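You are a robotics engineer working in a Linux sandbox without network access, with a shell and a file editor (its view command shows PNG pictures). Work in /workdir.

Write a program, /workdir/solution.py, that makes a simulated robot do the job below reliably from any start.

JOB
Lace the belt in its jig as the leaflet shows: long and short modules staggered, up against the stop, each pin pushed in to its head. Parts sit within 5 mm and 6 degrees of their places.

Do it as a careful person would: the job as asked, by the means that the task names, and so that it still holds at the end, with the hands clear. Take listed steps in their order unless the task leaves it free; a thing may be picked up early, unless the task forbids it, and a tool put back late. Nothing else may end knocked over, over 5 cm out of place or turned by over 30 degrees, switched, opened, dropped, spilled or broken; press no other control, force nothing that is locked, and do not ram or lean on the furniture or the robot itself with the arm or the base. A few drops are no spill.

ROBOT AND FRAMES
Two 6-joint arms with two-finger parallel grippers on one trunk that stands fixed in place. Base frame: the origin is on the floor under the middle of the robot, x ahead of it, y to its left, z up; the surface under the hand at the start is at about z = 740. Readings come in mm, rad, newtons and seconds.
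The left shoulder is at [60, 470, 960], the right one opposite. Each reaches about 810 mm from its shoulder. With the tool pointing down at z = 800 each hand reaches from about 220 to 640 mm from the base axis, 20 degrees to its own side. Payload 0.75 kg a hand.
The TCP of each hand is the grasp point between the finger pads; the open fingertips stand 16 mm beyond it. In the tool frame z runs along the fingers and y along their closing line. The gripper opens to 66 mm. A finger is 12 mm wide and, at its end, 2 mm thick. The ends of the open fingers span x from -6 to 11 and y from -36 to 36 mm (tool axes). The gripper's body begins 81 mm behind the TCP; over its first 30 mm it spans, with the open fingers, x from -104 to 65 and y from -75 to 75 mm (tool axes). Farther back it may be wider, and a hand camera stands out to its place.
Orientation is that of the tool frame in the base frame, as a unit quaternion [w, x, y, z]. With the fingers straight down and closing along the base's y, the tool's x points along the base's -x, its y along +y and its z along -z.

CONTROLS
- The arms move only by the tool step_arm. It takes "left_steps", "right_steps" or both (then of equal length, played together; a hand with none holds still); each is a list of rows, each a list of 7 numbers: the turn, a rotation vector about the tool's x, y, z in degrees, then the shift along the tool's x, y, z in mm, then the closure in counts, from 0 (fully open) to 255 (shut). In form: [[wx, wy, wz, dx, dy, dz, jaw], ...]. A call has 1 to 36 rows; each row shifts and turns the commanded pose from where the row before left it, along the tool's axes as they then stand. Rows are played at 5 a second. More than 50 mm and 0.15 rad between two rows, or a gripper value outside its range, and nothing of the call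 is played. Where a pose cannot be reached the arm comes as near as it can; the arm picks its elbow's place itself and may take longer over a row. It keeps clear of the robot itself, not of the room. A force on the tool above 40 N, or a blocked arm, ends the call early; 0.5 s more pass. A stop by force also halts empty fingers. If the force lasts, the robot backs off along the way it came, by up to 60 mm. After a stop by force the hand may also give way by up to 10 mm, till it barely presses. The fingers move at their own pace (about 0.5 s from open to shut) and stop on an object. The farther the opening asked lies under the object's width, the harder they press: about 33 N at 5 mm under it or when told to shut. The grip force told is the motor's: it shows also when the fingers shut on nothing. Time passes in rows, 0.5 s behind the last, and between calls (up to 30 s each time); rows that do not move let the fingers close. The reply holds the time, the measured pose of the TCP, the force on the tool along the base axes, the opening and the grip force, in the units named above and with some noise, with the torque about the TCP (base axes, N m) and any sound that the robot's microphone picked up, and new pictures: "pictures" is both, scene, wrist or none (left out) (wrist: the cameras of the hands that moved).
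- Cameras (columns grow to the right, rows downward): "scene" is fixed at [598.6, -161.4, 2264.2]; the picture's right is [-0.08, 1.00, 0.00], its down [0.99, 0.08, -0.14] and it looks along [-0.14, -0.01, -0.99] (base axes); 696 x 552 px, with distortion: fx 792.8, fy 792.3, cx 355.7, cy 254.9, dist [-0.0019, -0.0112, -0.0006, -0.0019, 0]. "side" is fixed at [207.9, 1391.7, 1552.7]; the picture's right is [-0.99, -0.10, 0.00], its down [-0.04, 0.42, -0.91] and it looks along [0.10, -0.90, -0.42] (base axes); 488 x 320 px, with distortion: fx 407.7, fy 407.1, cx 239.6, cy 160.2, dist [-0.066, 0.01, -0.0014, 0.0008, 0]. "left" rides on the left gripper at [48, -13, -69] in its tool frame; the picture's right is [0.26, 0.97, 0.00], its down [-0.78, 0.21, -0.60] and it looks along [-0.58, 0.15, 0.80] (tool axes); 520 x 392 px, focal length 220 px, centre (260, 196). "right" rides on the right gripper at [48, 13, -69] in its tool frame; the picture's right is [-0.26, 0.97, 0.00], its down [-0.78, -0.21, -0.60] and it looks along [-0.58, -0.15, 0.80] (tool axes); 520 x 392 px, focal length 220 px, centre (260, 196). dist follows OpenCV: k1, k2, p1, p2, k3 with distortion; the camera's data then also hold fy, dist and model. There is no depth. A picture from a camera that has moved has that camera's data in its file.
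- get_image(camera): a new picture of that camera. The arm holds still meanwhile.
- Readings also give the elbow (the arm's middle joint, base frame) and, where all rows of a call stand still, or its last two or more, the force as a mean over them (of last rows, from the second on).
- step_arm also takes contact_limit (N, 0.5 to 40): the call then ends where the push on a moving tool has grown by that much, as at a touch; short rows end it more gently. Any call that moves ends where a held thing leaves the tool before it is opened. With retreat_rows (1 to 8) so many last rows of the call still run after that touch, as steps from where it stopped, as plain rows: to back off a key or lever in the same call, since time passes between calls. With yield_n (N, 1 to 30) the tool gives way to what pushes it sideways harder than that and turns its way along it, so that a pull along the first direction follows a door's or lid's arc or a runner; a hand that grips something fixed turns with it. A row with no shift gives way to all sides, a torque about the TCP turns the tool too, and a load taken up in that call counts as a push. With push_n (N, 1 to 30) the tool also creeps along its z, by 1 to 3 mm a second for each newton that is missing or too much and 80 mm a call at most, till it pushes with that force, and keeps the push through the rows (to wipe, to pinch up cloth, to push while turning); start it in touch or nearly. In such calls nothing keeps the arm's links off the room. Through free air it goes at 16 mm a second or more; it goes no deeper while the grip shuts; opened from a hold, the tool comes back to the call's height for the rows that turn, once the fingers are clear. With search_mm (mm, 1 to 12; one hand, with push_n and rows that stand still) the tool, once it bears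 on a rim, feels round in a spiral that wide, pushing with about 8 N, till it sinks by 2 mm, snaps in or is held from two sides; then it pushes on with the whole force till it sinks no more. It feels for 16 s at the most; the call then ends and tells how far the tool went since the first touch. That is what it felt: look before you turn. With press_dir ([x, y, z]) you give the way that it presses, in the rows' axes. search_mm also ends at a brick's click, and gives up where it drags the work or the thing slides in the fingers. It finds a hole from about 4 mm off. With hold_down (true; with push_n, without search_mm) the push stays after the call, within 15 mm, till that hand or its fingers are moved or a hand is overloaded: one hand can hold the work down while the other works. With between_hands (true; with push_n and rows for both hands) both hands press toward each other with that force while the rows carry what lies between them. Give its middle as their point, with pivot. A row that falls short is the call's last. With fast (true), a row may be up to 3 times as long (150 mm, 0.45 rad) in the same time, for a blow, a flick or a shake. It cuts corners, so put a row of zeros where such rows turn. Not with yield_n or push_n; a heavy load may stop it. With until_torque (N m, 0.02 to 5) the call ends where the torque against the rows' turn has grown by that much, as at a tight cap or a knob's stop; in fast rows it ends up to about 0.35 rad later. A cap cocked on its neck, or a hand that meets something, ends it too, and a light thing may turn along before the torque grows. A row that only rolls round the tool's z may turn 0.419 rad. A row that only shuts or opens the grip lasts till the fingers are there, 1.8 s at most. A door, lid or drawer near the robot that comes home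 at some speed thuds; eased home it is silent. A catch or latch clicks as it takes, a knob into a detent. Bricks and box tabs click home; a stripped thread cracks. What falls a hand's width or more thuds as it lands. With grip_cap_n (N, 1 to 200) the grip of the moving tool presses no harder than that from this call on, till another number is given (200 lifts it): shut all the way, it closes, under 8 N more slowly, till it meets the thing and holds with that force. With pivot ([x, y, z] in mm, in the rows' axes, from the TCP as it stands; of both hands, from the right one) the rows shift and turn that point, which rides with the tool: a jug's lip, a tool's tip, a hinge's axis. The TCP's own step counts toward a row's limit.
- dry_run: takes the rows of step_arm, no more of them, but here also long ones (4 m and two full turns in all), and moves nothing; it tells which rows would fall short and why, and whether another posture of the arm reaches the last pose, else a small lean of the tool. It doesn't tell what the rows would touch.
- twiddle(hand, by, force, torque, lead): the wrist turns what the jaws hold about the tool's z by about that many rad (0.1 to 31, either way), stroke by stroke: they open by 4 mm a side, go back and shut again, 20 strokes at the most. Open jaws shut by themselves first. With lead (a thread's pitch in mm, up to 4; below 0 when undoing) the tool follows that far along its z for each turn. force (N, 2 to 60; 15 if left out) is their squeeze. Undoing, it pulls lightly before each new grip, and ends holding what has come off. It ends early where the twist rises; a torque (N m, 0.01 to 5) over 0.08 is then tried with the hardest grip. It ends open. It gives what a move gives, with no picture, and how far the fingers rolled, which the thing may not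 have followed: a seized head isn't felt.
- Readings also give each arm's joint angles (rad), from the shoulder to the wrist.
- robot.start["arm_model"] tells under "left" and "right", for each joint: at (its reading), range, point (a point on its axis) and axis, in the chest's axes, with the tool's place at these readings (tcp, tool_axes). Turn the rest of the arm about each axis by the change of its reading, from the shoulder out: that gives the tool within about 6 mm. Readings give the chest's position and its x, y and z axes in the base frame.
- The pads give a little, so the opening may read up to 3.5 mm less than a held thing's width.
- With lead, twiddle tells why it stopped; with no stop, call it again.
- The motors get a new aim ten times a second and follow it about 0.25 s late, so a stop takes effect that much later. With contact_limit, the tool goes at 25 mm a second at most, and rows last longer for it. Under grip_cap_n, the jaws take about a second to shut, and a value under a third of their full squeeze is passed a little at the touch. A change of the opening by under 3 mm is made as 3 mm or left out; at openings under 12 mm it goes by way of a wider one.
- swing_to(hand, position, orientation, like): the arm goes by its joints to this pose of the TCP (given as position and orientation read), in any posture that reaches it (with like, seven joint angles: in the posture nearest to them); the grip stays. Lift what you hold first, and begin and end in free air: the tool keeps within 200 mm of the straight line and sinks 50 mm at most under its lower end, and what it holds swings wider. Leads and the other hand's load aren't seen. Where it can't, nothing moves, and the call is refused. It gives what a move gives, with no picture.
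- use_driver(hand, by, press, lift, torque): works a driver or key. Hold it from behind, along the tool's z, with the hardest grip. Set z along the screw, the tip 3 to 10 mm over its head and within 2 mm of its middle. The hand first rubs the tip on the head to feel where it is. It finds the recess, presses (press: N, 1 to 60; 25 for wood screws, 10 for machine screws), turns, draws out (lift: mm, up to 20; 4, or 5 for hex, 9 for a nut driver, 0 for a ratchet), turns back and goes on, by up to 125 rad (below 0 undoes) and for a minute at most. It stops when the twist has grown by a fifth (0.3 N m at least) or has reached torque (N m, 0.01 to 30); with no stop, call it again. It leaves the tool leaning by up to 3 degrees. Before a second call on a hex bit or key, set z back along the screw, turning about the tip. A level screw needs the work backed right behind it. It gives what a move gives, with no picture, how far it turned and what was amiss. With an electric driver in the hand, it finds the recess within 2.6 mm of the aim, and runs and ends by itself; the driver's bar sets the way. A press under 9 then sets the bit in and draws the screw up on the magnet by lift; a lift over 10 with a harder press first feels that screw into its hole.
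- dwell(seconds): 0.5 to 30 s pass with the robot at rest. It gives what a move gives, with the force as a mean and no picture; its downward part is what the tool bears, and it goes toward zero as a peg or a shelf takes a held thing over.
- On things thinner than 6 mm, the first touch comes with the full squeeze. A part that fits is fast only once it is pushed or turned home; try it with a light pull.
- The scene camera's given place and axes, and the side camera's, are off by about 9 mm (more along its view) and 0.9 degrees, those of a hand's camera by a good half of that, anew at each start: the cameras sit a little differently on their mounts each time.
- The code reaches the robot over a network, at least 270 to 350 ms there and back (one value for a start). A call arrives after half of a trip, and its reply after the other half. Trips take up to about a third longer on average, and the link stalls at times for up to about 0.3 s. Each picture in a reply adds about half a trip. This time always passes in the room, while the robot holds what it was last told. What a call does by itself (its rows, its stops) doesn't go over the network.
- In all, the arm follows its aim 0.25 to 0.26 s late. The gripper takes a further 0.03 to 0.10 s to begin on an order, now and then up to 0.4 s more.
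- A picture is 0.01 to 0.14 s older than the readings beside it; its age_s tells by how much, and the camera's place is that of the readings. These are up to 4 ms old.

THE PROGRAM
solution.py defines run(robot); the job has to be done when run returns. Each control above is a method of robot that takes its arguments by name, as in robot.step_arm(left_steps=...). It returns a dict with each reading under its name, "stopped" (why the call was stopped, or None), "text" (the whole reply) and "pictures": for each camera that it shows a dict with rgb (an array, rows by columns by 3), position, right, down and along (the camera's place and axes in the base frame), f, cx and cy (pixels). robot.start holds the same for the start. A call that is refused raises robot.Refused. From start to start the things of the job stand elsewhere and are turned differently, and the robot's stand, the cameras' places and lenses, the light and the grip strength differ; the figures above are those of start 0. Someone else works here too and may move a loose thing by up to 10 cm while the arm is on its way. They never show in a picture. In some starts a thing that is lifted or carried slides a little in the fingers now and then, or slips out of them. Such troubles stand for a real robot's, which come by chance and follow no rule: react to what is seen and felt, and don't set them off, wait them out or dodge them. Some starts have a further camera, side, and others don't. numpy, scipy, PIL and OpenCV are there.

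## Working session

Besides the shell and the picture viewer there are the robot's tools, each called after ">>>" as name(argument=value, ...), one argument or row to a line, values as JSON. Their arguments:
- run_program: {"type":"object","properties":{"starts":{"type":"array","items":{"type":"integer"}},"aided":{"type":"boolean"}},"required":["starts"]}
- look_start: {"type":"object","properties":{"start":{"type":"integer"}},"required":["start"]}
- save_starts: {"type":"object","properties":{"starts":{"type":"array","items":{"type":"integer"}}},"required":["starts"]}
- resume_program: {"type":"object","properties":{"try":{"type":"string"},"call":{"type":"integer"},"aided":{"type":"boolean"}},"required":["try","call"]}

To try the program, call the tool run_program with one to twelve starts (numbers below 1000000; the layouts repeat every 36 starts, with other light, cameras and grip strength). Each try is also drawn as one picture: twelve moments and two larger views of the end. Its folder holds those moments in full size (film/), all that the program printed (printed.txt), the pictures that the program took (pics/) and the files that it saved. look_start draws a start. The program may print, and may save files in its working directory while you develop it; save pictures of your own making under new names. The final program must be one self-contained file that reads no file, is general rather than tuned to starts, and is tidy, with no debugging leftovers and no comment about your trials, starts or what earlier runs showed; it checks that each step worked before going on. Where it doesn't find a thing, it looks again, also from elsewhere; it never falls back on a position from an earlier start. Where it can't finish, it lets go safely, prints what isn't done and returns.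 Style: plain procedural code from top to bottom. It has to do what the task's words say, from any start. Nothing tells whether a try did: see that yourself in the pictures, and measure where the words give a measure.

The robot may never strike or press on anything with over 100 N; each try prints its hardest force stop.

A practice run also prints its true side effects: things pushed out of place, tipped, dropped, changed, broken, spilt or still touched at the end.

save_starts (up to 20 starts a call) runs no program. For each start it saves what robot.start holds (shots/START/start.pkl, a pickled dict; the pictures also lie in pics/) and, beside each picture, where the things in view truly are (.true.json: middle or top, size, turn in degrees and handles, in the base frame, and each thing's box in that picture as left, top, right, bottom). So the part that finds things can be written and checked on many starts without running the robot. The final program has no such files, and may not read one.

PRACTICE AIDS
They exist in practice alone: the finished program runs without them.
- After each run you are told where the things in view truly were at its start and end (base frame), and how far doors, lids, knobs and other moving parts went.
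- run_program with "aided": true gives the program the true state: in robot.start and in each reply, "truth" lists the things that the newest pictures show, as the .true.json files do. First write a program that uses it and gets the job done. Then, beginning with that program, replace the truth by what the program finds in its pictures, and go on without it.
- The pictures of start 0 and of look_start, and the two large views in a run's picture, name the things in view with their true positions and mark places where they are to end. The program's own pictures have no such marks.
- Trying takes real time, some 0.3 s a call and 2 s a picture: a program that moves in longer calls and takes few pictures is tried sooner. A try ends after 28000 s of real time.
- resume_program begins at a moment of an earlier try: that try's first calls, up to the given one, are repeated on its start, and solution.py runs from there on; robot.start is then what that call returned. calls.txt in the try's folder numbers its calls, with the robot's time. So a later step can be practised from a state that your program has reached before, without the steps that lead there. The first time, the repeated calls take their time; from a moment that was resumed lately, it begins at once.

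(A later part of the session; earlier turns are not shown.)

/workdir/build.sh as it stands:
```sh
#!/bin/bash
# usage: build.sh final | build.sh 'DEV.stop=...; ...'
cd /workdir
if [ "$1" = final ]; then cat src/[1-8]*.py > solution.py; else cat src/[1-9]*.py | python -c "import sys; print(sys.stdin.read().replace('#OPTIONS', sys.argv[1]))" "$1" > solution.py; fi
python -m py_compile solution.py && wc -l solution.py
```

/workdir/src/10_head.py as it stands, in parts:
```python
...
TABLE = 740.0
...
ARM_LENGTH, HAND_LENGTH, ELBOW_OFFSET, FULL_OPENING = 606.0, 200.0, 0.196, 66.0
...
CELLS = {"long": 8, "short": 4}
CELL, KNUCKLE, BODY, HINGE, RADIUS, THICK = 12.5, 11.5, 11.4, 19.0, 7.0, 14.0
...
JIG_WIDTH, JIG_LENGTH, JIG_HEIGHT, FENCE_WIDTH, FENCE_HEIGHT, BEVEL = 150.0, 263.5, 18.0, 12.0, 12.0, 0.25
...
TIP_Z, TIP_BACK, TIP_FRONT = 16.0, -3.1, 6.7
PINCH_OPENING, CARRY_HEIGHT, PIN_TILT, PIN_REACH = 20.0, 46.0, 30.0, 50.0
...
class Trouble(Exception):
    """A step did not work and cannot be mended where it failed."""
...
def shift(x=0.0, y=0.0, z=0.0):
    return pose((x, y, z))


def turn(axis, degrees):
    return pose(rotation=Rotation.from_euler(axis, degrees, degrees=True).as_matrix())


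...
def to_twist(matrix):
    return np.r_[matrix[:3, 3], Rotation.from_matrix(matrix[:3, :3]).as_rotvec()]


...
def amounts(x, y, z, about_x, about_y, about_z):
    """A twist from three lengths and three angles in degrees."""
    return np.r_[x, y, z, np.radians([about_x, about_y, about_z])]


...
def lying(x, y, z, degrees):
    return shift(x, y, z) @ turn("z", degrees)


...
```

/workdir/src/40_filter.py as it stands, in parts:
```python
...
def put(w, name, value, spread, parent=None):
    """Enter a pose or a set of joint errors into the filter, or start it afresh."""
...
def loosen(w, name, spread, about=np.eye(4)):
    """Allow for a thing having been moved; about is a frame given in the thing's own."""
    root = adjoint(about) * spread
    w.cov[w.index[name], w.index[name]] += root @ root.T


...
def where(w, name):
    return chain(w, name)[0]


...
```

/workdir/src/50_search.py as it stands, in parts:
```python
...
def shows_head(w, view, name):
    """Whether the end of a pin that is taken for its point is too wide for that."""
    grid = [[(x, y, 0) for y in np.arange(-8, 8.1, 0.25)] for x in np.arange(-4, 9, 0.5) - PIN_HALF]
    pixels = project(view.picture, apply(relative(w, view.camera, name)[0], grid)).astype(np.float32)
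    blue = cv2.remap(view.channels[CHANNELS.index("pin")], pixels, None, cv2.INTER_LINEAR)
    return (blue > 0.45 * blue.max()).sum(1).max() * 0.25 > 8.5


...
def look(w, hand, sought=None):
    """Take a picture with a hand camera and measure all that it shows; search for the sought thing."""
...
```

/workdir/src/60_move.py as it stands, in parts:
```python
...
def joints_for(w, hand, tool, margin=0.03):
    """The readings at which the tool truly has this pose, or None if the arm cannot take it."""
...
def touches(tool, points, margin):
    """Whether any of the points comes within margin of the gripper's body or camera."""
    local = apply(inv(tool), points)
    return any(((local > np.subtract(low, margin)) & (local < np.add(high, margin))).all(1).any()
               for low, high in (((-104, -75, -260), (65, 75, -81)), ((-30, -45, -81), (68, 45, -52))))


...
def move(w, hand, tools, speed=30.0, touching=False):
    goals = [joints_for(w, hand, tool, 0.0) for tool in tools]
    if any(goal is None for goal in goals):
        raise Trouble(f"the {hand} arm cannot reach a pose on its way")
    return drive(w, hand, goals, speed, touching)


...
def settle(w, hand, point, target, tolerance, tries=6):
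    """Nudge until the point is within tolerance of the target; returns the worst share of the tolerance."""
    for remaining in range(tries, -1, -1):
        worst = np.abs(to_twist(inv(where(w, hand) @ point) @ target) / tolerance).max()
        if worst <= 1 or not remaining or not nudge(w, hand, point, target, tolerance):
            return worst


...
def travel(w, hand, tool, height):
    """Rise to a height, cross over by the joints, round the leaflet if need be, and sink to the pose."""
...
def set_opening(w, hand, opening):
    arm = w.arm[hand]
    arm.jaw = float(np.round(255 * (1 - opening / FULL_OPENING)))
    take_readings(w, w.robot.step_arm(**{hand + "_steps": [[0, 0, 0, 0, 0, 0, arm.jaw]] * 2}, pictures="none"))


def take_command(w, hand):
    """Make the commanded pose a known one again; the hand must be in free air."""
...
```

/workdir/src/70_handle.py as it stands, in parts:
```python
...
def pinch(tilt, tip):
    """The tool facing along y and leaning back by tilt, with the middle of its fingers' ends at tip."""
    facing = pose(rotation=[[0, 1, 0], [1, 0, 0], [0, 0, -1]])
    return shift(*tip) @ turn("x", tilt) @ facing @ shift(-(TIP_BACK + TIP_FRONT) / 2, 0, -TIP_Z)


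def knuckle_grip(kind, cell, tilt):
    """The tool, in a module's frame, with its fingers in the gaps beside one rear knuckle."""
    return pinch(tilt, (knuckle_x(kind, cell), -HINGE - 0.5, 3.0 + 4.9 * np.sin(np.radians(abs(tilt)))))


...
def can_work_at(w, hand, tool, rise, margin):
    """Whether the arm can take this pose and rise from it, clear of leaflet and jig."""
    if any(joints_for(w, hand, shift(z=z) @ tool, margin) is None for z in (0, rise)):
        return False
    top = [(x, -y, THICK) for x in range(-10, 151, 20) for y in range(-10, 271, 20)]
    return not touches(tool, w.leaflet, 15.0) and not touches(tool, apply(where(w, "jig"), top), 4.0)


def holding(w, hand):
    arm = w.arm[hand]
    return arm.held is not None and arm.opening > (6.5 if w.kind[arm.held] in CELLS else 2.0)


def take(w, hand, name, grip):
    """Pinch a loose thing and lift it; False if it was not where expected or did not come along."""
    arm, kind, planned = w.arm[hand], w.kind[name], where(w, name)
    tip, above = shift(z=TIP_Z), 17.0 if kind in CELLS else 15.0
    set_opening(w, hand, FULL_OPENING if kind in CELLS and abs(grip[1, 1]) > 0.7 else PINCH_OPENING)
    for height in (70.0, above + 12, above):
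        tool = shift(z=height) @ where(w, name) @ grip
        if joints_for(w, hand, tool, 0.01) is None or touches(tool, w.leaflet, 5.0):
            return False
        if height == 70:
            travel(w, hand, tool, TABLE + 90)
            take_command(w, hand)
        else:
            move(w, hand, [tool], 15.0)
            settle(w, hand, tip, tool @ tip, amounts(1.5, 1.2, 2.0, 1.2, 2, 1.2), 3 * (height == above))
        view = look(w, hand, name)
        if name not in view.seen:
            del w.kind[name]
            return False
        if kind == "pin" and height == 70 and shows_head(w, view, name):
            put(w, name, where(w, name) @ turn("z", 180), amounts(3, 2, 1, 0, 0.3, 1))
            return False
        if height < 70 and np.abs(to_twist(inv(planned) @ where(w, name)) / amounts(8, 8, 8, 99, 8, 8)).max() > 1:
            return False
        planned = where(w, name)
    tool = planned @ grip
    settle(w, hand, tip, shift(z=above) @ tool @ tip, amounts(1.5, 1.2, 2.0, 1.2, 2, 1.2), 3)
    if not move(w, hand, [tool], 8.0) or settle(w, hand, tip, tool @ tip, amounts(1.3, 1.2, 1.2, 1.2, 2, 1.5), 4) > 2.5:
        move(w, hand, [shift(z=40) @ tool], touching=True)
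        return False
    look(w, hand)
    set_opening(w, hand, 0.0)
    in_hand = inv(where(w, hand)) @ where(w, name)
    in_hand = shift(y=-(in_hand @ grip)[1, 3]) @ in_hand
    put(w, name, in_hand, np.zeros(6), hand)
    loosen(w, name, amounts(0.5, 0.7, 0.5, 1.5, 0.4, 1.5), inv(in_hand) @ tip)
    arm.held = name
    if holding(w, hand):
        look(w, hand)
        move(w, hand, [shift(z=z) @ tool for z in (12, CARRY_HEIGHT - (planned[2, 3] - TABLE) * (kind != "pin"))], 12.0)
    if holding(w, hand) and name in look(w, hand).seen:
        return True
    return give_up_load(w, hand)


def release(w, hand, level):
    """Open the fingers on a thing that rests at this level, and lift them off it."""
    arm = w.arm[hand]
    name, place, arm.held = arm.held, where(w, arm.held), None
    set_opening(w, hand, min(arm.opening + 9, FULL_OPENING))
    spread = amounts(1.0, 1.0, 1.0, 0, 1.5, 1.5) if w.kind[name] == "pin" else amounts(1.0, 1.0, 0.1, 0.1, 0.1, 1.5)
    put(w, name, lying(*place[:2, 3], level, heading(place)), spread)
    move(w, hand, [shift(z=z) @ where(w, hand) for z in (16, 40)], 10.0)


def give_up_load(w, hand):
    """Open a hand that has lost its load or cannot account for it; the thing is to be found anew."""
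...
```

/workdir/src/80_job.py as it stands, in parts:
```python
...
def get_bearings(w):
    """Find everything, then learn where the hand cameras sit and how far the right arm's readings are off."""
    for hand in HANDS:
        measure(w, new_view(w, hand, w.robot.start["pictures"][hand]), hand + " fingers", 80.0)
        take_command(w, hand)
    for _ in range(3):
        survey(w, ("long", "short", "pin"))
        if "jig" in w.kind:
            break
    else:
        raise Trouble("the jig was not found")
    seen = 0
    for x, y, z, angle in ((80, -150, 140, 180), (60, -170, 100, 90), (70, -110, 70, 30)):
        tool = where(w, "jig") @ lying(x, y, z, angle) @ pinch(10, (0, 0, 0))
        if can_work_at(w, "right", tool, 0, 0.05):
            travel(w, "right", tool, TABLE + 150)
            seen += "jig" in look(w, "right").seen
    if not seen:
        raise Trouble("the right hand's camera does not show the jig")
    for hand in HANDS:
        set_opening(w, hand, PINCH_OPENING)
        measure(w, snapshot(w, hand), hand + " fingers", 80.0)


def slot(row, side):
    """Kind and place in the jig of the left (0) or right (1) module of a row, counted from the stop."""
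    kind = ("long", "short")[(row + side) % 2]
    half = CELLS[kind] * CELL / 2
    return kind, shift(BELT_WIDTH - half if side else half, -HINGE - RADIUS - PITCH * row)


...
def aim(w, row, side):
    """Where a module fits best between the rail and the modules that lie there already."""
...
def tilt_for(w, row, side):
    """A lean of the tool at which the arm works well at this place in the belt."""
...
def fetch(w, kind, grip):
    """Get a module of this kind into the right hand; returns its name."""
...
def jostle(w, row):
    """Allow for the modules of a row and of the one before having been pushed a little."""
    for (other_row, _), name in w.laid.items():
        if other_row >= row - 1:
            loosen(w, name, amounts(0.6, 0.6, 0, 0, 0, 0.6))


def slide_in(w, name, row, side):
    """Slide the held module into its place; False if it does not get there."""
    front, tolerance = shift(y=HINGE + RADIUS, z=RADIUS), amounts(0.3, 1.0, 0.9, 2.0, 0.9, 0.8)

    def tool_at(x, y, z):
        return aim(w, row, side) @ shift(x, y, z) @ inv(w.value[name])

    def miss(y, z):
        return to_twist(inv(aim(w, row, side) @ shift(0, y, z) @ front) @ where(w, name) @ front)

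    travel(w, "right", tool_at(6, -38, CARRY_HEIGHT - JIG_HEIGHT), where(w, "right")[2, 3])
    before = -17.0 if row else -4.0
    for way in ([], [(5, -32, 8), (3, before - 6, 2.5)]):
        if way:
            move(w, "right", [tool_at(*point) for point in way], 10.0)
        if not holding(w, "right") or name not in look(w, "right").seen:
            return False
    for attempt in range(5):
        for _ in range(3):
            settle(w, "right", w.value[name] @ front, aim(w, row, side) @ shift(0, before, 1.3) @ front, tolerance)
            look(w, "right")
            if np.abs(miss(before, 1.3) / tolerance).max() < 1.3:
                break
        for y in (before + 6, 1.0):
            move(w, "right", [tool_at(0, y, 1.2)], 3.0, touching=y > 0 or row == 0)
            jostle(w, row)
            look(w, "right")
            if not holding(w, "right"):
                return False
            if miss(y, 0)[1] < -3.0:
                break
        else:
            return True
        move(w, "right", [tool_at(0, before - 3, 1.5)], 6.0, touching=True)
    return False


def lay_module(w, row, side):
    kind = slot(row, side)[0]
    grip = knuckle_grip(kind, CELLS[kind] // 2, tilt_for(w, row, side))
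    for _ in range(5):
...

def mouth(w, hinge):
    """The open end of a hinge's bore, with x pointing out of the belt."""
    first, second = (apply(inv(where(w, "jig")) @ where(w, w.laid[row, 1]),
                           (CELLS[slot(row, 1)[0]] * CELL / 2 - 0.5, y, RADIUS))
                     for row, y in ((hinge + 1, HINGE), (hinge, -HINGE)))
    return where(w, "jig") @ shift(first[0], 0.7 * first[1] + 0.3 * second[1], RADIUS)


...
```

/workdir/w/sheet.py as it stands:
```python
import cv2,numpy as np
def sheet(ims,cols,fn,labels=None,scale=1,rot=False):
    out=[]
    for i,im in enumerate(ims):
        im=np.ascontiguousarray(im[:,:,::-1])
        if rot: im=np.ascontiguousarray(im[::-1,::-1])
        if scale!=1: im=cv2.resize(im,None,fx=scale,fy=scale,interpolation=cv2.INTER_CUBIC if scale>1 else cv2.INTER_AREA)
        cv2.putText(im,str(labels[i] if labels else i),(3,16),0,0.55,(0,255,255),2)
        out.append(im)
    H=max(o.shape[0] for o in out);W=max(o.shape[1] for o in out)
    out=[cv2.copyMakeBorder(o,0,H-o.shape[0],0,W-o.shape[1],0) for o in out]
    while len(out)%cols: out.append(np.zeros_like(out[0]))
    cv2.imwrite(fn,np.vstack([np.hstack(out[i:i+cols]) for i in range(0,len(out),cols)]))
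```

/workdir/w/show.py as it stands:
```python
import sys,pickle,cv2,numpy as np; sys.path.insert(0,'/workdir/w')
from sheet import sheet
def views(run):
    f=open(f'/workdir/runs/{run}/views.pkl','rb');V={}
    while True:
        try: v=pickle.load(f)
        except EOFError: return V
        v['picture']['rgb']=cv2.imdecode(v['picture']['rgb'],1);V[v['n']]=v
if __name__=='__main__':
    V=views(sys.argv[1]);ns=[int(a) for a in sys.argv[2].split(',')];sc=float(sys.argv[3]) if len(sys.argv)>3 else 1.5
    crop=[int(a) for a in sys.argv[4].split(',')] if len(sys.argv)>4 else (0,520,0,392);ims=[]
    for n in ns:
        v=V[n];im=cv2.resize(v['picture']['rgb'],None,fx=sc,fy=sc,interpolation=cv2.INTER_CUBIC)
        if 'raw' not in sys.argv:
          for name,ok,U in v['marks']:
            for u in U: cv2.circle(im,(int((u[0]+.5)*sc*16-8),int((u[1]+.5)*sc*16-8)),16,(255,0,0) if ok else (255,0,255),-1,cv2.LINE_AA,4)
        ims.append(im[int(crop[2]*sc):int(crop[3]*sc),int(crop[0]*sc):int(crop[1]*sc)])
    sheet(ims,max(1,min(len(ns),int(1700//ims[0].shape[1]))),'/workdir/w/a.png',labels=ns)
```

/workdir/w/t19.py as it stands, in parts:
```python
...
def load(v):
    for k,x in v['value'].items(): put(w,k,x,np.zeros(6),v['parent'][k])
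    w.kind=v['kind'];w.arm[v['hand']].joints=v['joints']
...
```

View /workdir/w/a.png

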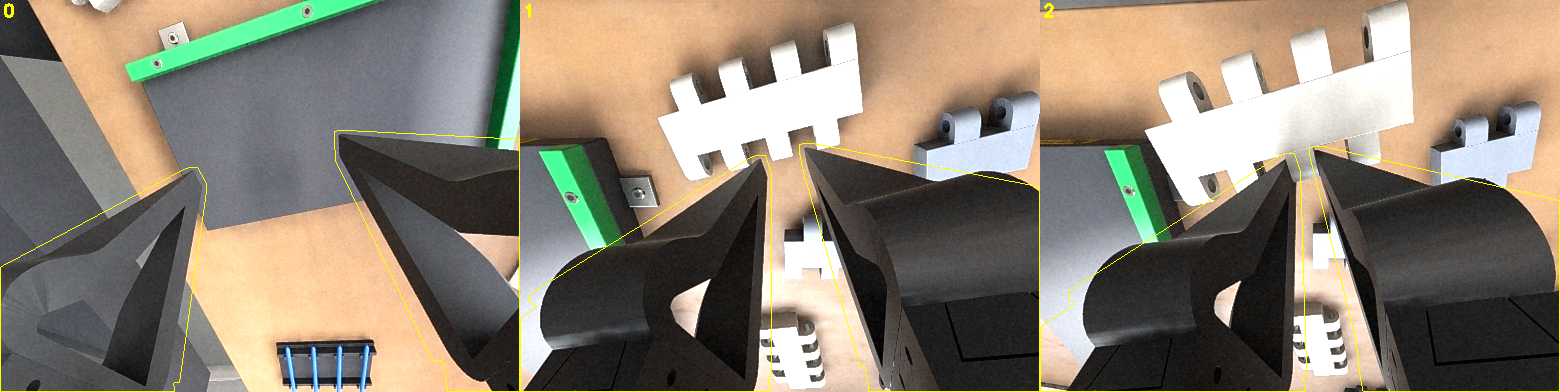

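```bash
cd /workdir && python - <<'E'
p='src/70_handle.py';s=open(p).read()
a=s.index("def take(");b=s.index("def release(")
s=s[:a]+'''def take(w, hand, name, grip):
    """Pinch a loose thing and lift it; False if it was not where expected or did not come along."""
    arm, kind, planned = w.arm[hand], w.kind[name], where(w, name)
    tip, above, tolerance = shift(z=TIP_Z), 17.0, amounts(1.6, 1.3, 1.6, 1.5, 2, 1.5)
    set_opening(w, hand, FULL_OPENING if kind in CELLS and abs(grip[1, 1]) > 0.7 else PINCH_OPENING)
    for height in (70.0, 35.0, above):
        tool = shift(z=height) @ where(w, name) @ grip
        if joints_for(w, hand, tool, 0.01) is None or touches(tool, w.leaflet, 5.0):
            return False
        if height == 70:
            travel(w, hand, tool, TABLE + 90)
            take_command(w, hand)
        else:
            move(w, hand, [tool], 15.0)
        view = look(w, hand, name)
        if name not in view.seen:
            del w.kind[name]
            return False
        if kind == "pin" and height == 70 and shows_head(w, view, name):
            put(w, name, where(w, name) @ turn("z", 180), amounts(3, 2, 1, 0, 0.3, 1))
            return False
        if height < 70 and np.abs(to_twist(inv(planned) @ where(w, name)) / amounts(8, 8, 8, 99, 8, 8)).max() > 1:
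            return False
        planned = where(w, name)
    tool = planned @ grip
    settle(w, hand, tip, shift(z=above) @ tool @ tip, tolerance, 4)
    if not move(w, hand, [tool], 8.0) or settle(w, hand, tip, tool @ tip, tolerance, 4) > 2:
        move(w, hand, [shift(z=40) @ tool], touching=True)
        return False
    set_opening(w, hand, 0.0)
    in_hand = inv(where(w, hand)) @ where(w, name)
    in_hand = shift(y=-(in_hand @ grip)[1, 3]) @ in_hand
    put(w, name, in_hand, np.zeros(6), hand)
    loosen(w, name, amounts(0.8, 0.7, 0.8, 1.5, 1.0, 1.5), inv(in_hand) @ tip)
    arm.held = name
    if holding(w, hand):
        move(w, hand, [shift(z=z) @ tool for z in (12, CARRY_HEIGHT)], 12.0)
    if holding(w, hand) and name in look(w, hand).seen:
        return True
    return give_up_load(w, hand)


'''+s[b:]
open(p,'w').write(s)
p='src/80_job.py';s=open(p).read()
a=s.index("def slide_in(");b=s.index("def mouth(")
s=s[:a]+'''def slide_in(w, name, row, side):
    """Slide the held module into its place; False if it does not get there."""
    front, tolerance = shift(y=HINGE + RADIUS, z=RADIUS), amounts(0.45, 1.3, 1.2, 2.0, 1.0, 0.9)
    before = -17.5 if row else -5.0

    def tool_at(x, y, z):
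        return aim(w, row, side) @ shift(x, y, z) @ inv(w.value[name])

    def miss(y, z):
        return to_twist(inv(aim(w, row, side) @ shift(0, y, z) @ front) @ where(w, name) @ front)

    def still_held():
        return holding(w, "right") and name in look(w, "right").seen

    travel(w, "right", tool_at(6, -38, CARRY_HEIGHT - JIG_HEIGHT), where(w, "right")[2, 3])
    if not still_held():
        return False
    move(w, "right", [tool_at(5, -32, 9), tool_at(2.5, before - 5, 3)], 10.0)
    if not still_held():
        return False
    for _ in range(8):
        if row:
            settle(w, "right", w.value[name] @ front, aim(w, row, side) @ shift(0, before, 1.5) @ front, tolerance)
            move(w, "right", [tool_at(0, before + 8, 1.5)], 3.0, touching=True)
            if miss(before + 8, 0)[1] < -2.5:
                jostle(w, row)
                if not still_held():
                    return False
        if miss(0, 0)[1] > -12.3 or not row:
            for beyond in (2.0, 3.5, 5.0):
                move(w, "right", [tool_at(0, beyond, 1.0)], 3.0, touching=True)
                jostle(w, row)
                if not still_held():
                    return False
                if miss(0, 0)[1] > -0.5:
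                    return True
                if miss(0, 0)[1] < -6:
                    break
        move(w, "right", [tool_at(0, before - 1, 1.5)], 6.0, touching=True)
    return False


def lay_module(w, row, side):
    kind = slot(row, side)[0]
    grip = knuckle_grip(kind, CELLS[kind] // 2, tilt_for(w, row, side))
    for _ in range(5):
        name = fetch(w, kind, grip)
        if not slide_in(w, name, row, side):
            give_up_load(w, "right")
            continue
        move(w, "right", [aim(w, row, side) @ shift(0, 0.3, 0.3) @ inv(w.value[name])], 3.0, touching=True)
        release(w, "right", TABLE + JIG_HEIGHT)
        jostle(w, row)
        if name in look(w, "right", name).seen:
            if np.abs(to_twist(inv(aim(w, row, side)) @ where(w, name)) / amounts(3, 2, 3, 3, 3, 3)).max() < 1:
                w.laid[row, side] = name
                return
    raise Trouble(f"a {kind} module does not go into row {row + 1}")


'''+s[b:]
s=s.replace('''    for x, y, z, angle in ((80, -150, 140, 180), (60, -170, 100, 90), (70, -110, 70, 30)):
        tool = where(w, "jig") @ lying(x, y, z, angle) @ pinch(10, (0, 0, 0))
        if can_work_at(w, "right", tool, 0, 0.05):''','''    for x, y, z, angle in ((80, -150, 140, 180), (60, -170, 100, 90), (70, -130, 70, 20), (70, -190, 70, 40),
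                           (90, -200, 120, 130)):
        tool = where(w, "jig") @ lying(x, y, z, angle) @ pinch(10, (0, 0, 0))
        if seen < 3 and can_work_at(w, "right", tool, 0, 0.05):''')
open(p,'w').write(s)
E
./build.sh 'DEV.stop=("pin",0)'
```

```text
1479 solution.py
```

>>> run_program(
  starts=[0],
  aided=true,
)

```text
start 0: the program ran to its end; ended at 346 s after 129 calls; force stops 0; side effects: none; picture: runs/016_start0/film.png
truly, at the start (base frame, mm): long belt module middle [292.0, 177.0, 747.0], turned -100.0 degrees; short belt module middle [278.0, 17.0, 747.0], turned -76.0 degrees; long belt module middle [254.0, -96.0, 747.0], turned 103.0 degrees; short belt module middle [416.0, 138.0, 747.0], turned -148.0 degrees; hinge pin middle [299.0, -652.0, 759.0], turned -97.0 degrees; long belt module middle [377.0, 36.0, 747.0], turned -85.0 degrees; short belt module middle [342.0, -60.0, 747.0], turned -89.0 degrees; hinge pin middle [336.0, -656.0, 759.0], turned -97.0 degrees; long belt module middle [536.0, 189.0, 747.0], turned -103.0 degrees; short belt module middle [501.0, 40.0, 747.0], turned -103.0 degrees; hinge pin middle [374.0, -660.0, 759.0], turned -97.0 degrees; long belt module middle [470.0, -79.0, 747.0], turned -170.0 degrees; short belt module middle [588.0, -22.0, 747.0], turned -98.0 degrees; hinge pin middle [412.0, -665.0, 759.0], turned -97.0 degrees
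truly, at the end (base frame, mm): long belt module middle [292.0, 177.0, 747.0], turned -100.0 degrees; short belt module middle [466.0, -225.0, 765.0], turned 90.0 degrees; long belt module middle [504.0, -250.0, 765.0], turned -90.0 degrees; short belt module middle [416.0, 138.0, 747.0], turned -148.0 degrees; hinge pin middle [299.0, -652.0, 759.0], turned -97.0 degrees; long belt module middle [377.0, 36.0, 747.0], turned -85.0 degrees; short belt module middle [504.0, -325.0, 765.0], turned 90.0 degrees; hinge pin middle [336.0, -656.0, 759.0], turned -97.0 degrees; long belt module middle [536.0, 189.0, 747.0], turned -103.0 degrees; short belt module middle [501.0, 40.0, 747.0], turned -103.0 degrees; hinge pin middle [374.0, -660.0, 759.0], turned -97.0 degrees; long belt module middle [466.0, -300.0, 765.0], turned 90.0 degrees; short belt module middle [588.0, -22.0, 747.0], turned -98.0 degrees; hinge pin middle [412.0, -665.0, 759.0], turned -97.0 degrees; pin rest middle [355.0, -655.0, 750.0], turned -97.0 degrees; belt leaflet middle [733.0, -330.0, 873.0], turned -102.0 degrees
y_module short 4 at [ 500.  -330.1  758. ] -90.9 o=19.5 | s4=91 jig=100 l4=95
   belt 0L[-1.   0.2 -0. ] 0R[-0.2  0.1 -0.1] 
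== lay (1, 0) call 71 t=0 cpu=20
  take right short 3 [ 280.2   14.4  740. ] 103
  look 22 c76 r take short 3 at [ 280.    14.9  740. ] 103.0 o=19.5 | s3=90 l3=100 l2=99 jig=92 s5=97
  look 23 c78 r take short 3 at [ 280.    14.9  740. ] 102.9 o=19.5 | s3=92 l3=98 l2=86 s5=98
  look 24 c80 r take short 3 at [ 280.   15.  740.] 102.9 o=19.5 | s3=92 l3=98 s5=98
  look 25 c84 r take short 3 in jig [-217.2 -250.3   24.9   -0.5    1.4 -165.7] hand [19.4 -6.5 22.8] o=10.7 | s3=98 l3=100 l2=97 s5=98
  look 26 c87 r still_held short 3 in jig [ 29.8 -99.4  29.7   0.6   0.4   0.4] hand [20.  -6.5 22.6] o=10.7 | s3=93 jig=100 l1=100
  look 27 c89 r still_held short 3 in jig [ 27.  -88.    3.5   0.2  -0.1   0.1] hand [20.  -6.4 22.7] o=10.7 | s3=100 jig=100 l1=100
  look 28 c95 r still_held short 3 in jig [ 25.6 -63.2   0.2  -0.1  -0.3   0.3] hand [20.1 -6.4 22.7] o=10.7 | s3=100 jig=96 l4=100 l1=100
  look 29 c99 r lay_module short 3 at [ 464.2 -229.2  758. ] -91.0 o=19.8 | s3=97 jig=95 l4=100 s4=93 l1=100
   belt 0L[ 0.2  0.1 -0.1] 0R[ 0.3  0.   0.3] 1L[-0.5  0.8 -0.1] 
== lay (1, 1) call 99 t=0 cpu=21
  take right long 1 [470.  -84.4 740. ] 9
  look 30 c104 r take long 1 at [469.9 -84.4 740. ] 8.9 o=19.8 | l1=100 jig=82 s2=100 s3=77 l4=97
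  look 31 c106 r take long 1 at [469.9 -84.5 740. ] 8.9 o=19.8 | l1=100 jig=96 s3=81 l4=95 s4=79
  look 32 c108 r take long 1 at [469.9 -84.6 740. ] 8.9 o=19.8 | l1=100 s3=81 l4=96
  look 33 c112 r take long 1 in jig [-120.2  -59.3   22.9    0.    -0.3   99.5] hand [20.2 -6.1 23.4] o=10.4 | l1=98 jig=93 s3=75 l4=96 s4=71
  look 34 c115 r still_held long 1 in jig [105.6 -99.7  30.2   0.6   0.   -0.1] hand [20.3 -6.1 23.4] o=10.4 | l1=99 jig=100 l4=97 s3=90
  look 35 c117 r still_held long 1 in jig [102.6 -87.5   2.8  -0.1  -0.    0. ] hand [20.2 -6.1 23.4] o=10.4 | l1=99 jig=94 l4=97 s3=87
  look 36 c123 r still_held long 1 in jig [ 99.9 -63.2   0.   -0.3  -0.1  -0.1] hand [20.3 -6.1 23.3] o=10.4 | l1=100 jig=92 s4=97 l4=94 s3=89
  look 37 c127 r lay_module long 1 at [ 463.1 -304.4  758. ] -91.0 o=19.5 | l1=99 jig=100 s4=100 l4=100 s3=91
   belt 0L[-0.   0.3 -0.1] 0R[ 0.   0.2 -0. ] 1L[-0.7  1.  -0.2] 1R[-0.1  0.9 -0.1] 
== pin (0,) call 127 t=0 cpu=22
Not done: stopped for development.
END calls 129 pics 37 real 154s cpu 22s laid 4 laced 0 zero [-23.2  -5.    2.6  35.   24.4  64.6] [ 0.  0.  0.  0.  0.  0.]
```

```bash
cd /workdir && cp runs/016_start0/state_127.pkl w/s016_127.pkl && ./build.sh 'DEV.stop=("lay",2,0);DEV.resume="/workdir/w/s016_127.pkl"'
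```

```text
1479 solution.py
```

>>> resume_program(
  try="016_start0",
  call=127,
  aided=true,
)

```text
start 0: the program ran to its end; ended at 432 s after 50 calls; force stops 0; side effects: none; picture: runs/017_start0/film.png
truly, at the start (base frame, mm): long belt module middle [292.0, 177.0, 747.0], turned -100.0 degrees; short belt module middle [278.0, 17.0, 747.0], turned -76.0 degrees; long belt module middle [254.0, -96.0, 747.0], turned 103.0 degrees; short belt module middle [416.0, 138.0, 747.0], turned -148.0 degrees; hinge pin middle [299.0, -652.0, 759.0], turned -97.0 degrees; long belt module middle [377.0, 36.0, 747.0], turned -85.0 degrees; short belt module middle [342.0, -60.0, 747.0], turned -89.0 degrees; hinge pin middle [336.0, -656.0, 759.0], turned -97.0 degrees; long belt module middle [536.0, 189.0, 747.0], turned -103.0 degrees; short belt module middle [501.0, 40.0, 747.0], turned -103.0 degrees; hinge pin middle [374.0, -660.0, 759.0], turned -97.0 degrees; long belt module middle [470.0, -79.0, 747.0], turned -170.0 degrees; short belt module middle [588.0, -22.0, 747.0], turned -98.0 degrees; hinge pin middle [412.0, -665.0, 759.0], turned -97.0 degrees
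truly, at the end (base frame, mm): long belt module middle [292.0, 177.0, 747.0], turned -100.0 degrees; short belt module middle [466.0, -224.0, 765.0], turned 90.0 degrees; long belt module middle [504.0, -249.0, 765.0], turned -90.0 degrees; short belt module middle [416.0, 138.0, 747.0], turned -148.0 degrees; hinge pin middle [299.0, -652.0, 759.0], turned -97.0 degrees; long belt module middle [377.0, 36.0, 747.0], turned -85.0 degrees; short belt module middle [504.0, -324.0, 765.0], turned 90.0 degrees; hinge pin middle [337.0, -656.0, 759.0], turned -97.0 degrees; long belt module middle [536.0, 189.0, 747.0], turned -103.0 degrees; short belt module middle [501.0, 40.0, 747.0], turned -103.0 degrees; hinge pin middle [375.0, -660.0, 759.0], turned -97.0 degrees; long belt module middle [466.0, -299.0, 765.0], turned 90.0 degrees; short belt module middle [588.0, -22.0, 747.0], turned -98.0 degrees; hinge pin middle [485.0, -276.0, 764.0], turned -90.0 degrees; pin rest middle [356.0, -655.0, 750.0], turned -97.0 degrees; belt leaflet middle [733.0, -330.0, 873.0], turned -102.0 degrees
== pin (0,) call 127 t=0 cpu=0
  take right pin 1 [ 401.5 -670.1  758.8] -98
  look 38 c132 r take pin 1 at [ 404.  -670.1  758.8] -97.5 o=19.5 | p1=100 p2=100 p3=100 p4=100
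  look 39 c134 r take pin 1 at [ 404.2 -670.   758.9] -97.5 o=19.5 | p1=100 p2=100 p3=97 p4=94
  look 40 c136 r take pin 1 at [ 404.1 -669.8  758.9] -97.5 o=19.5 | p1=100 p2=100 p3=93 p4=94
  look 41 c140 r take pin 1 in jig [ 390.  -107.    44.3    0.3   -0.3   -6.5] hand [-16.9   0.   -0.6] o=4.7 | p1=100 p2=100 p3=100 p4=94
  look 42 c142 r thread pin 1 in jig [160.3 -45.   28.8   0.1   0.3   0.1] hand [-17.   -0.   -0.4] o=4.7 | p1=100 jig=92 l1=95
  look 43 c144 r thread pin 1 in jig [157.8 -44.9   7.7  -0.    0.2   0.3] hand [-17.   -0.1  -0. ] o=4.7 | p1=100 jig=97 l1=80
  look 44 c146 r thread pin 1 in jig [152.8 -45.4   5.9  -0.3  -0.3   0.3] hand [-17.   -0.1   0.2] o=4.7 | p1=100 jig=95 l1=87
  look 45 c149 r thread pin 1 in jig [153.8 -44.7   6.4  -0.3  -0.1   0.1] hand [-17.   -0.1   0.5] o=4.7 | p1=100 jig=97 l1=87
  look 46 c151 r thread pin 1 in jig [144.1 -43.2   5.7   0.   -0.5  -0.3] hand [-17.1  -0.1   0.4] o=4.7 | p1=97 jig=95 s4=92 l1=95
  look 47 c153 r thread pin 1 in jig [131.5 -43.6   6.7   0.2  -0.   -0.2] hand [-17.2  -0.1   0.5] o=4.7 | p1=100 jig=96 s4=88 l1=100
  look 48 c155 r thread pin 1 in jig [106.  -44.3   6.7   0.5  -0.    0.5] hand [-17.2  -0.1   0.5] o=4.7 | jig=86 s4=92 l1!89
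  look 49 c158 r lace_pin  o=13.5 | jig=95 p1=100 s4=85 l1=99 l4=91
  look 50 c161 r push_home  o=0.0 | p1=100
  look 51 c163 r push_home  o=0.0 | p1=100
  look 52 c165 r push_home  o=0.0 | p1=100
  look 53 c167 r push_home  o=0.0 | p1=100
  look 54 c169 r push_home  o=0.0 | jig=78 l1=100
  look 55 c171 r push_home  o=0.0 | jig=100 s4=90 l1=100
  look 56 c173 r push_home  o=0.0 | jig=100 s4=93 l1=100
  look 57 c175 r push_home  o=0.0 | jig=100 s4=89 l1=100
   belt 0L[-1.5  0.4  0.2] 0R[-1.8  0.2 -0.1] 1L[-0.7  1.  -0.1] 1R[-1.8 -0.   0.4] pin 1[147.9 -44.5   7. ]
== lay (2, 0) call 175 t=0 cpu=2
Not done: stopped for development.
END calls 177 pics 57 real 73s cpu 2s laid 4 laced 1 zero [-22.7  -5.8   5.1  34.5  22.1  62.2] [ 0.  0.  0.  0.  0.  0.]
```

```bash
cd /workdir && python w/show.py 017_start0 40,45,48,49,51,54,55,56,57 1.08; ls runs/017_start0 runs/017_start0/film
```

```text
runs/017_start0:
calls.txt
film
film.png
moves.pkl
pics
printed.txt
solution.py
state_127.pkl
state_175.pkl
views.pkl

runs/017_start0/film:
00_0s.png
01_28s.png
02_71s.png
03_101s.png
04_120s.png
05_147s.png
06_175s.png
07_215s.png
08_256s.png
09_325s.png
10_386s.png
11_432s.png
```

View /workdir/w/a.png

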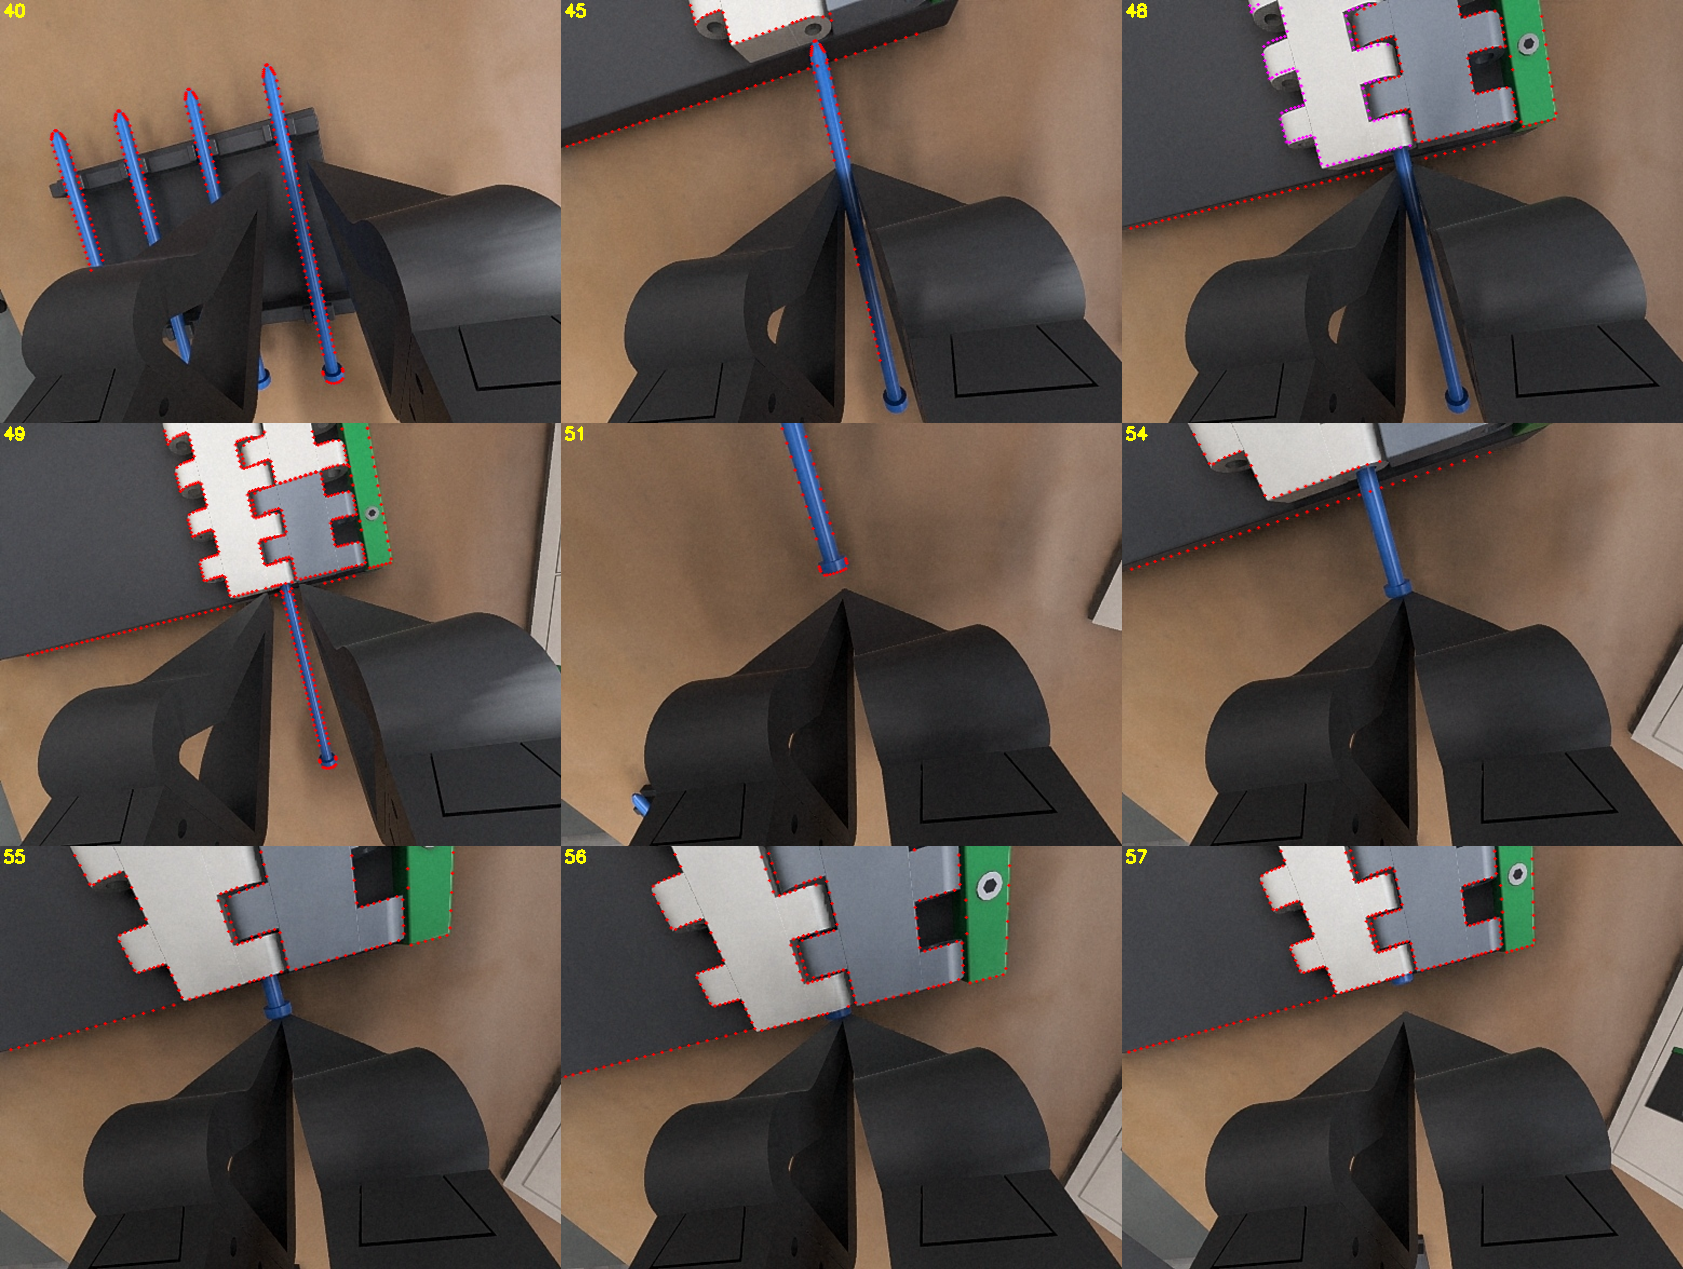

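```bash
cd /workdir && python - <<'E'
import pickle,numpy as np
np.set_printoptions(precision=1,suppress=True)
for c,h,s,g,e,p,t,sp,F in pickle.load(open('runs/017_start0/moves.pkl','rb')):
    if c>148: print(c,t,(e-g[-1])*1e3,F)
E
sed -n '1p;126,130p;$p' runs/017_start0/calls.txt; cp runs/017_start0/state_175.pkl w/s.pkl && ./build.sh 'DEV.resume="/workdir/w/s.pkl"'
```

```text
150 False [-0.6  3.  -0.6  0.9 -3.4  0.4] [-0.4, 0.1, -1.3]
152 False [-0.3 -1.4  1.5  0.  -4.3  0.9] [-1.0, -0.4, -0.8]
154 False [ 1.9  0.9 -0.5 -0.6 -1.  -4.4] [-1.5, -1.2, 0.0]
157 False [ 0.3  5.7 -1.5  6.8 -1.1 -1.9] [0.7, -0.8, 0.0]
160 False [ 4.3 -5.7  4.8 -1.7  1.5 -2.5] [-1.9, 0.3, -0.1]
162 False [ 2.1 -1.  -1.2  0.6 -0.6  2.4] [0.1, 0.0, -0.4]
164 True [-2.3  4.4  0.7  1.  -3.6  3. ] [0.7, -0.1, -1.0]
166 True [-1.7  2.4 -0.1  1.  -7.9 -0.3] [1.6, 0.0, -0.7]
168 True [-3.3  0.1 -1.5  4.5  0.4  2. ] [0.7, -0.9, -0.4]
170 True [-2.8  1.8 -1.4 -2.5  2.3  4.7] [-0.5, 0.5, -0.1]
172 True [-2.6  1.5 -1.6  4.8 -1.  -0.6] [-0.1, -0.2, -0.4]
174 False [ 1.4  4.3  1.   6.  -0.7  0.7] [-0.3, -0.2, 0.1]
176 False [-4.2 -1.4  3.1  1.5  6.3  7.5] [0.2, 0.4, -0.9]
177 False [-1.1 -7.3  6.2  0.4 -8.1  2.8] [-0.1, 0.7, 0.3]
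1 0.9 s swing_to
126 332.3 s step_arm
127 332.7 s get_image
128 334.1 s step_arm
129 342.2 s step_arm
130 346.0 s step_arm
177 431.6 s step_arm
1479 solution.py
```

>>> resume_program(
  try="017_start0",
  call=175,
  aided=true,
)

```text
start 0: the program ran to its end; ended at 1166 s after 333 calls; force stops 0; side effects: none; picture: runs/018_start0/film.png
truly, at the start (base frame, mm): long belt module middle [292.0, 177.0, 747.0], turned -100.0 degrees; short belt module middle [278.0, 17.0, 747.0], turned -76.0 degrees; long belt module middle [254.0, -96.0, 747.0], turned 103.0 degrees; short belt module middle [416.0, 138.0, 747.0], turned -148.0 degrees; hinge pin middle [299.0, -652.0, 759.0], turned -97.0 degrees; long belt module middle [377.0, 36.0, 747.0], turned -85.0 degrees; short belt module middle [342.0, -60.0, 747.0], turned -89.0 degrees; hinge pin middle [336.0, -656.0, 759.0], turned -97.0 degrees; long belt module middle [536.0, 189.0, 747.0], turned -103.0 degrees; short belt module middle [501.0, 40.0, 747.0], turned -103.0 degrees; hinge pin middle [374.0, -660.0, 759.0], turned -97.0 degrees; long belt module middle [470.0, -79.0, 747.0], turned -170.0 degrees; short belt module middle [588.0, -22.0, 747.0], turned -98.0 degrees; hinge pin middle [412.0, -665.0, 759.0], turned -97.0 degrees
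truly, at the end (base frame, mm): long belt module middle [391.0, -299.0, 765.0], turned -90.0 degrees; short belt module middle [467.0, -224.0, 765.0], turned 90.0 degrees; long belt module middle [504.0, -249.0, 765.0], turned -90.0 degrees; short belt module middle [392.0, -225.0, 765.0], turned 90.0 degrees; hinge pin middle [301.0, -651.0, 759.0], turned -97.0 degrees; long belt module middle [429.0, -249.0, 765.0], turned -90.0 degrees; short belt module middle [504.0, -324.0, 765.0], turned 90.0 degrees; hinge pin middle [410.0, -277.0, 764.0], turned -90.0 degrees; long belt module middle [354.0, -250.0, 765.0], turned -90.0 degrees; short belt module middle [429.0, -324.0, 765.0], turned -90.0 degrees; hinge pin middle [448.0, -276.0, 764.0], turned -90.0 degrees; long belt module middle [466.0, -299.0, 765.0], turned 90.0 degrees; short belt module middle [588.0, -22.0, 747.0], turned -98.0 degrees; hinge pin middle [485.0, -277.0, 764.0], turned -90.0 degrees; pin rest middle [358.0, -655.0, 750.0], turned -97.0 degrees; belt leaflet middle [733.0, -330.0, 873.0], turned -102.0 degrees
3=100
  look 144 c447 r push_home  o=0.0 | jig=80 l2=100
  look 145 c449 r push_home  o=0.0 | s5=88 l2=100 l1=97
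  look 146 c451 r push_home  o=0.0 | s5=84 l2=100 l1=98
  look 147 c453 r push_home  o=0.0 | jig=100 s5=94 l2=100 l1=100 s4=100
   belt 0L[-1.3  0.2 -0. ] 0R[-1.9  0.2  0. ] 1L[-1.1  0.8 -0.1] 1R[-1.8  0.7  0. ] 2L[-1.4  1.2  0. ] 2R[-1.9  1.2 -0. ] 3L[-0.9  1.8  0.2] 3R[-1.9  1.4  0.6] pin 1[148.1 -43.9   6.9] pin 2[148.9 -82.1   6.9] pin 3[ 148.1 -119.4    7. ]
== lay (4, 0) call 453 t=0 cpu=12
  take left long 5 [ 537.9  182.9  740. ] -104
  look 148 c459 l take long 5 at [ 537.8  183.   740. ] -103.8 o=19.5 | l5=100
  look 149 c461 l take long 5 at [ 537.7  183.   740. ] -103.8 o=19.5 | l5=100
  look 150 c463 l take long 5 at [ 537.7  183.   740. ] -103.8 o=19.5 | l5=99
  look 151 c468 l take long 5 in jig [-389.7    5.3   24.7   -0.1    0.2  -12.6] hand [20.  -6.3 23.1] o=10.4 | l5=96
  look 152 c470 l bring_near long 5 in jig [-224.   -88.8    6.8   -0.2   -0.1   30.7] hand [20.  -6.3 23.1] o=10.4 | l5=96
  look 153 c474 l bring_near long 5 at [ 440.   22.  740.] -60.1 o=19.5 | l5=100
  take right long 5 [ 440.   22.  740.] -60
  look 154 c481 r take long 5 at [ 440.9   21.8  740. ] -60.3 o=20.0 | l5=99
  look 155 c483 r take long 5 at [ 441.3   21.9  740. ] -60.2 o=20.0 | l5=100
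  look 156 c485 r take long 5 at [ 441.5   22.2  740. ] -60.2 o=20.0 | l5=97
  look 157 c493 r take long 5 in jig [-226.4  -89.3   25.4   -0.3   -0.    30.3] hand [18.6 -6.2 24.7] o=10.4 | l5=95
  look 158 c496 r still_held long 5 in jig [  56.2 -212.8   28.6    0.2   -0.     0.4] hand [18.6 -6.2 24.7] o=10.4 | l5=97 jig=100
  look 159 c498 r still_held long 5 in jig [  50.5 -198.1    2.9    0.4   -0.1   -0.1] hand [18.6 -6.2 24.7] o=10.4 | l5=98 jig=100 s1=100
  look 160 c502 r still_held long 5 in jig [  49.2 -175.2    0.9    0.1    0.    -0.4] hand [18.7 -6.2 24.7] o=10.4 | l5=97 jig=100 l2=98 s1=92
  look 161 c506 r lay_module long 5 at [ 351.1 -252.9  758. ] -90.7 o=19.5 | l5=100 jig=100 l2=89 s1=93
   belt 0L[-1.3  0.3 -0. ] 0R[-1.8  0.2  0. ] 1L[-1.1  0.8 -0.1] 1R[-1.8  0.7  0. ] 2L[-1.4  1.3  0. ] 2R[-1.9  1.3 -0. ] 3L[-0.7  2.2 -0.1] 3R[-1.   2.1 -0. ] 4L[ 0.   2.7  0. ] pin 1[148.2 -43.8   6.9] pin 2[149. -82.   7.] pin 3[ 148.1 -119.3    7. ]
== lay (4, 1) call 506 t=0 cpu=15
Not done: no short module is within reach.
END calls 508 pics 161 real 481s cpu 15s laid 9 laced 3 zero [-21.2  -6.3   6.4  32.3  20.2  63.3] [  4.1  21.1 -37.1 -20.6  34.8 -32.4]
```

```bash
cd /workdir; grep -v "^  look" runs/018_start0/printed.txt | cut -c1-130 | head -60; grep -c look runs/018_start0/printed.txt; grep "!" runs/018_start0/printed.txt | cut -c1-200 | head -20
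```

```text
== lay (2, 0) call 175 t=0 cpu=0
  take right long 3 [ 378.7   32.3  740. ] -86
   belt 0L[-1.5  0.4  0.2] 0R[-1.8  0.2 -0.2] 1L[-0.8  0.7 -0. ] 1R[-1.3  0.7  0. ] 2L[-0.8  1.3  0.1] pin 1[147.9 -44.5   7. ]
== lay (2, 1) call 200 t=0 cpu=1
  take left short 5 [ 502.8   34.5  740. ] -104
  spot short 5 True
  take right short 5 [ 439.8    4.4  740. ] -90
   belt 0L[-1.1  0.1 -0.4] 0R[-1.8  0.2 -0.2] 1L[-1.2  0.6 -0.1] 1R[-1.6  0.7 -0.1] 2L[-1.1  1.2 -0. ] 2R[-1.1 -0.2 -0.2] pin 1[14
== pin (1,) call 248 t=0 cpu=3
  take right pin 2 [ 366.5 -664.5  758.8] -97
   belt 0L[-1.3  0.3 -0. ] 0R[-1.9  0.2 -0. ] 1L[-1.3  0.7 -0. ] 1R[-1.9  0.7 -0.1] 2L[-1.3  1.1 -0.1] 2R[-1.8  0.6  0.4] pin 1[14
== lay (3, 0) call 307 t=0 cpu=5
  take left short 1 [ 417.9  134.3  740. ] -148
  take right short 1 [ 360.2   60.5  740. ] -1
   belt 0L[-1.3  0.3 -0. ] 0R[-1.9  0.2 -0. ] 1L[-1.3  0.7 -0. ] 1R[-1.9  0.7 -0.1] 2L[-0.7  1.5 -0.1] 2R[-1.9  1.4  2.7] 3L[-0.6 
== lay (3, 1) call 356 t=0 cpu=8
  take left long 2 [ 295.6  175.2  740. ] -101
  take right long 2 [ 279.   101.8  740. ] -60
   belt 0L[-1.3  0.3 -0. ] 0R[-1.9  0.2 -0. ] 1L[-1.   1.  -0.2] 1R[-1.9  0.7 -0.1] 2L[-0.9  1.4  0. ] 2R[-1.1  1.4 -0.2] 3L[-0.9 
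== pin (2,) call 407 t=0 cpu=10
  take right pin 3 [ 329.6 -659.   758.6] -98
   belt 0L[-1.3  0.2 -0. ] 0R[-1.9  0.2  0. ] 1L[-1.1  0.8 -0.1] 1R[-1.8  0.7  0. ] 2L[-1.4  1.2  0. ] 2R[-1.9  1.2 -0. ] 3L[-0.9 
== lay (4, 0) call 453 t=0 cpu=12
  take left long 5 [ 537.9  182.9  740. ] -104
  take right long 5 [ 440.   22.  740.] -60
   belt 0L[-1.3  0.3 -0. ] 0R[-1.8  0.2  0. ] 1L[-1.1  0.8 -0.1] 1R[-1.8  0.7  0. ] 2L[-1.4  1.3  0. ] 2R[-1.9  1.3 -0. ] 3L[-0.7 
== lay (4, 1) call 506 t=0 cpu=15
Not done: no short module is within reach.
END calls 508 pics 161 real 481s cpu 15s laid 9 laced 3 zero [-21.2  -6.3   6.4  32.3  20.2  63.3] [  4.1  21.1 -37.1 -20.6  34.8 
104
```

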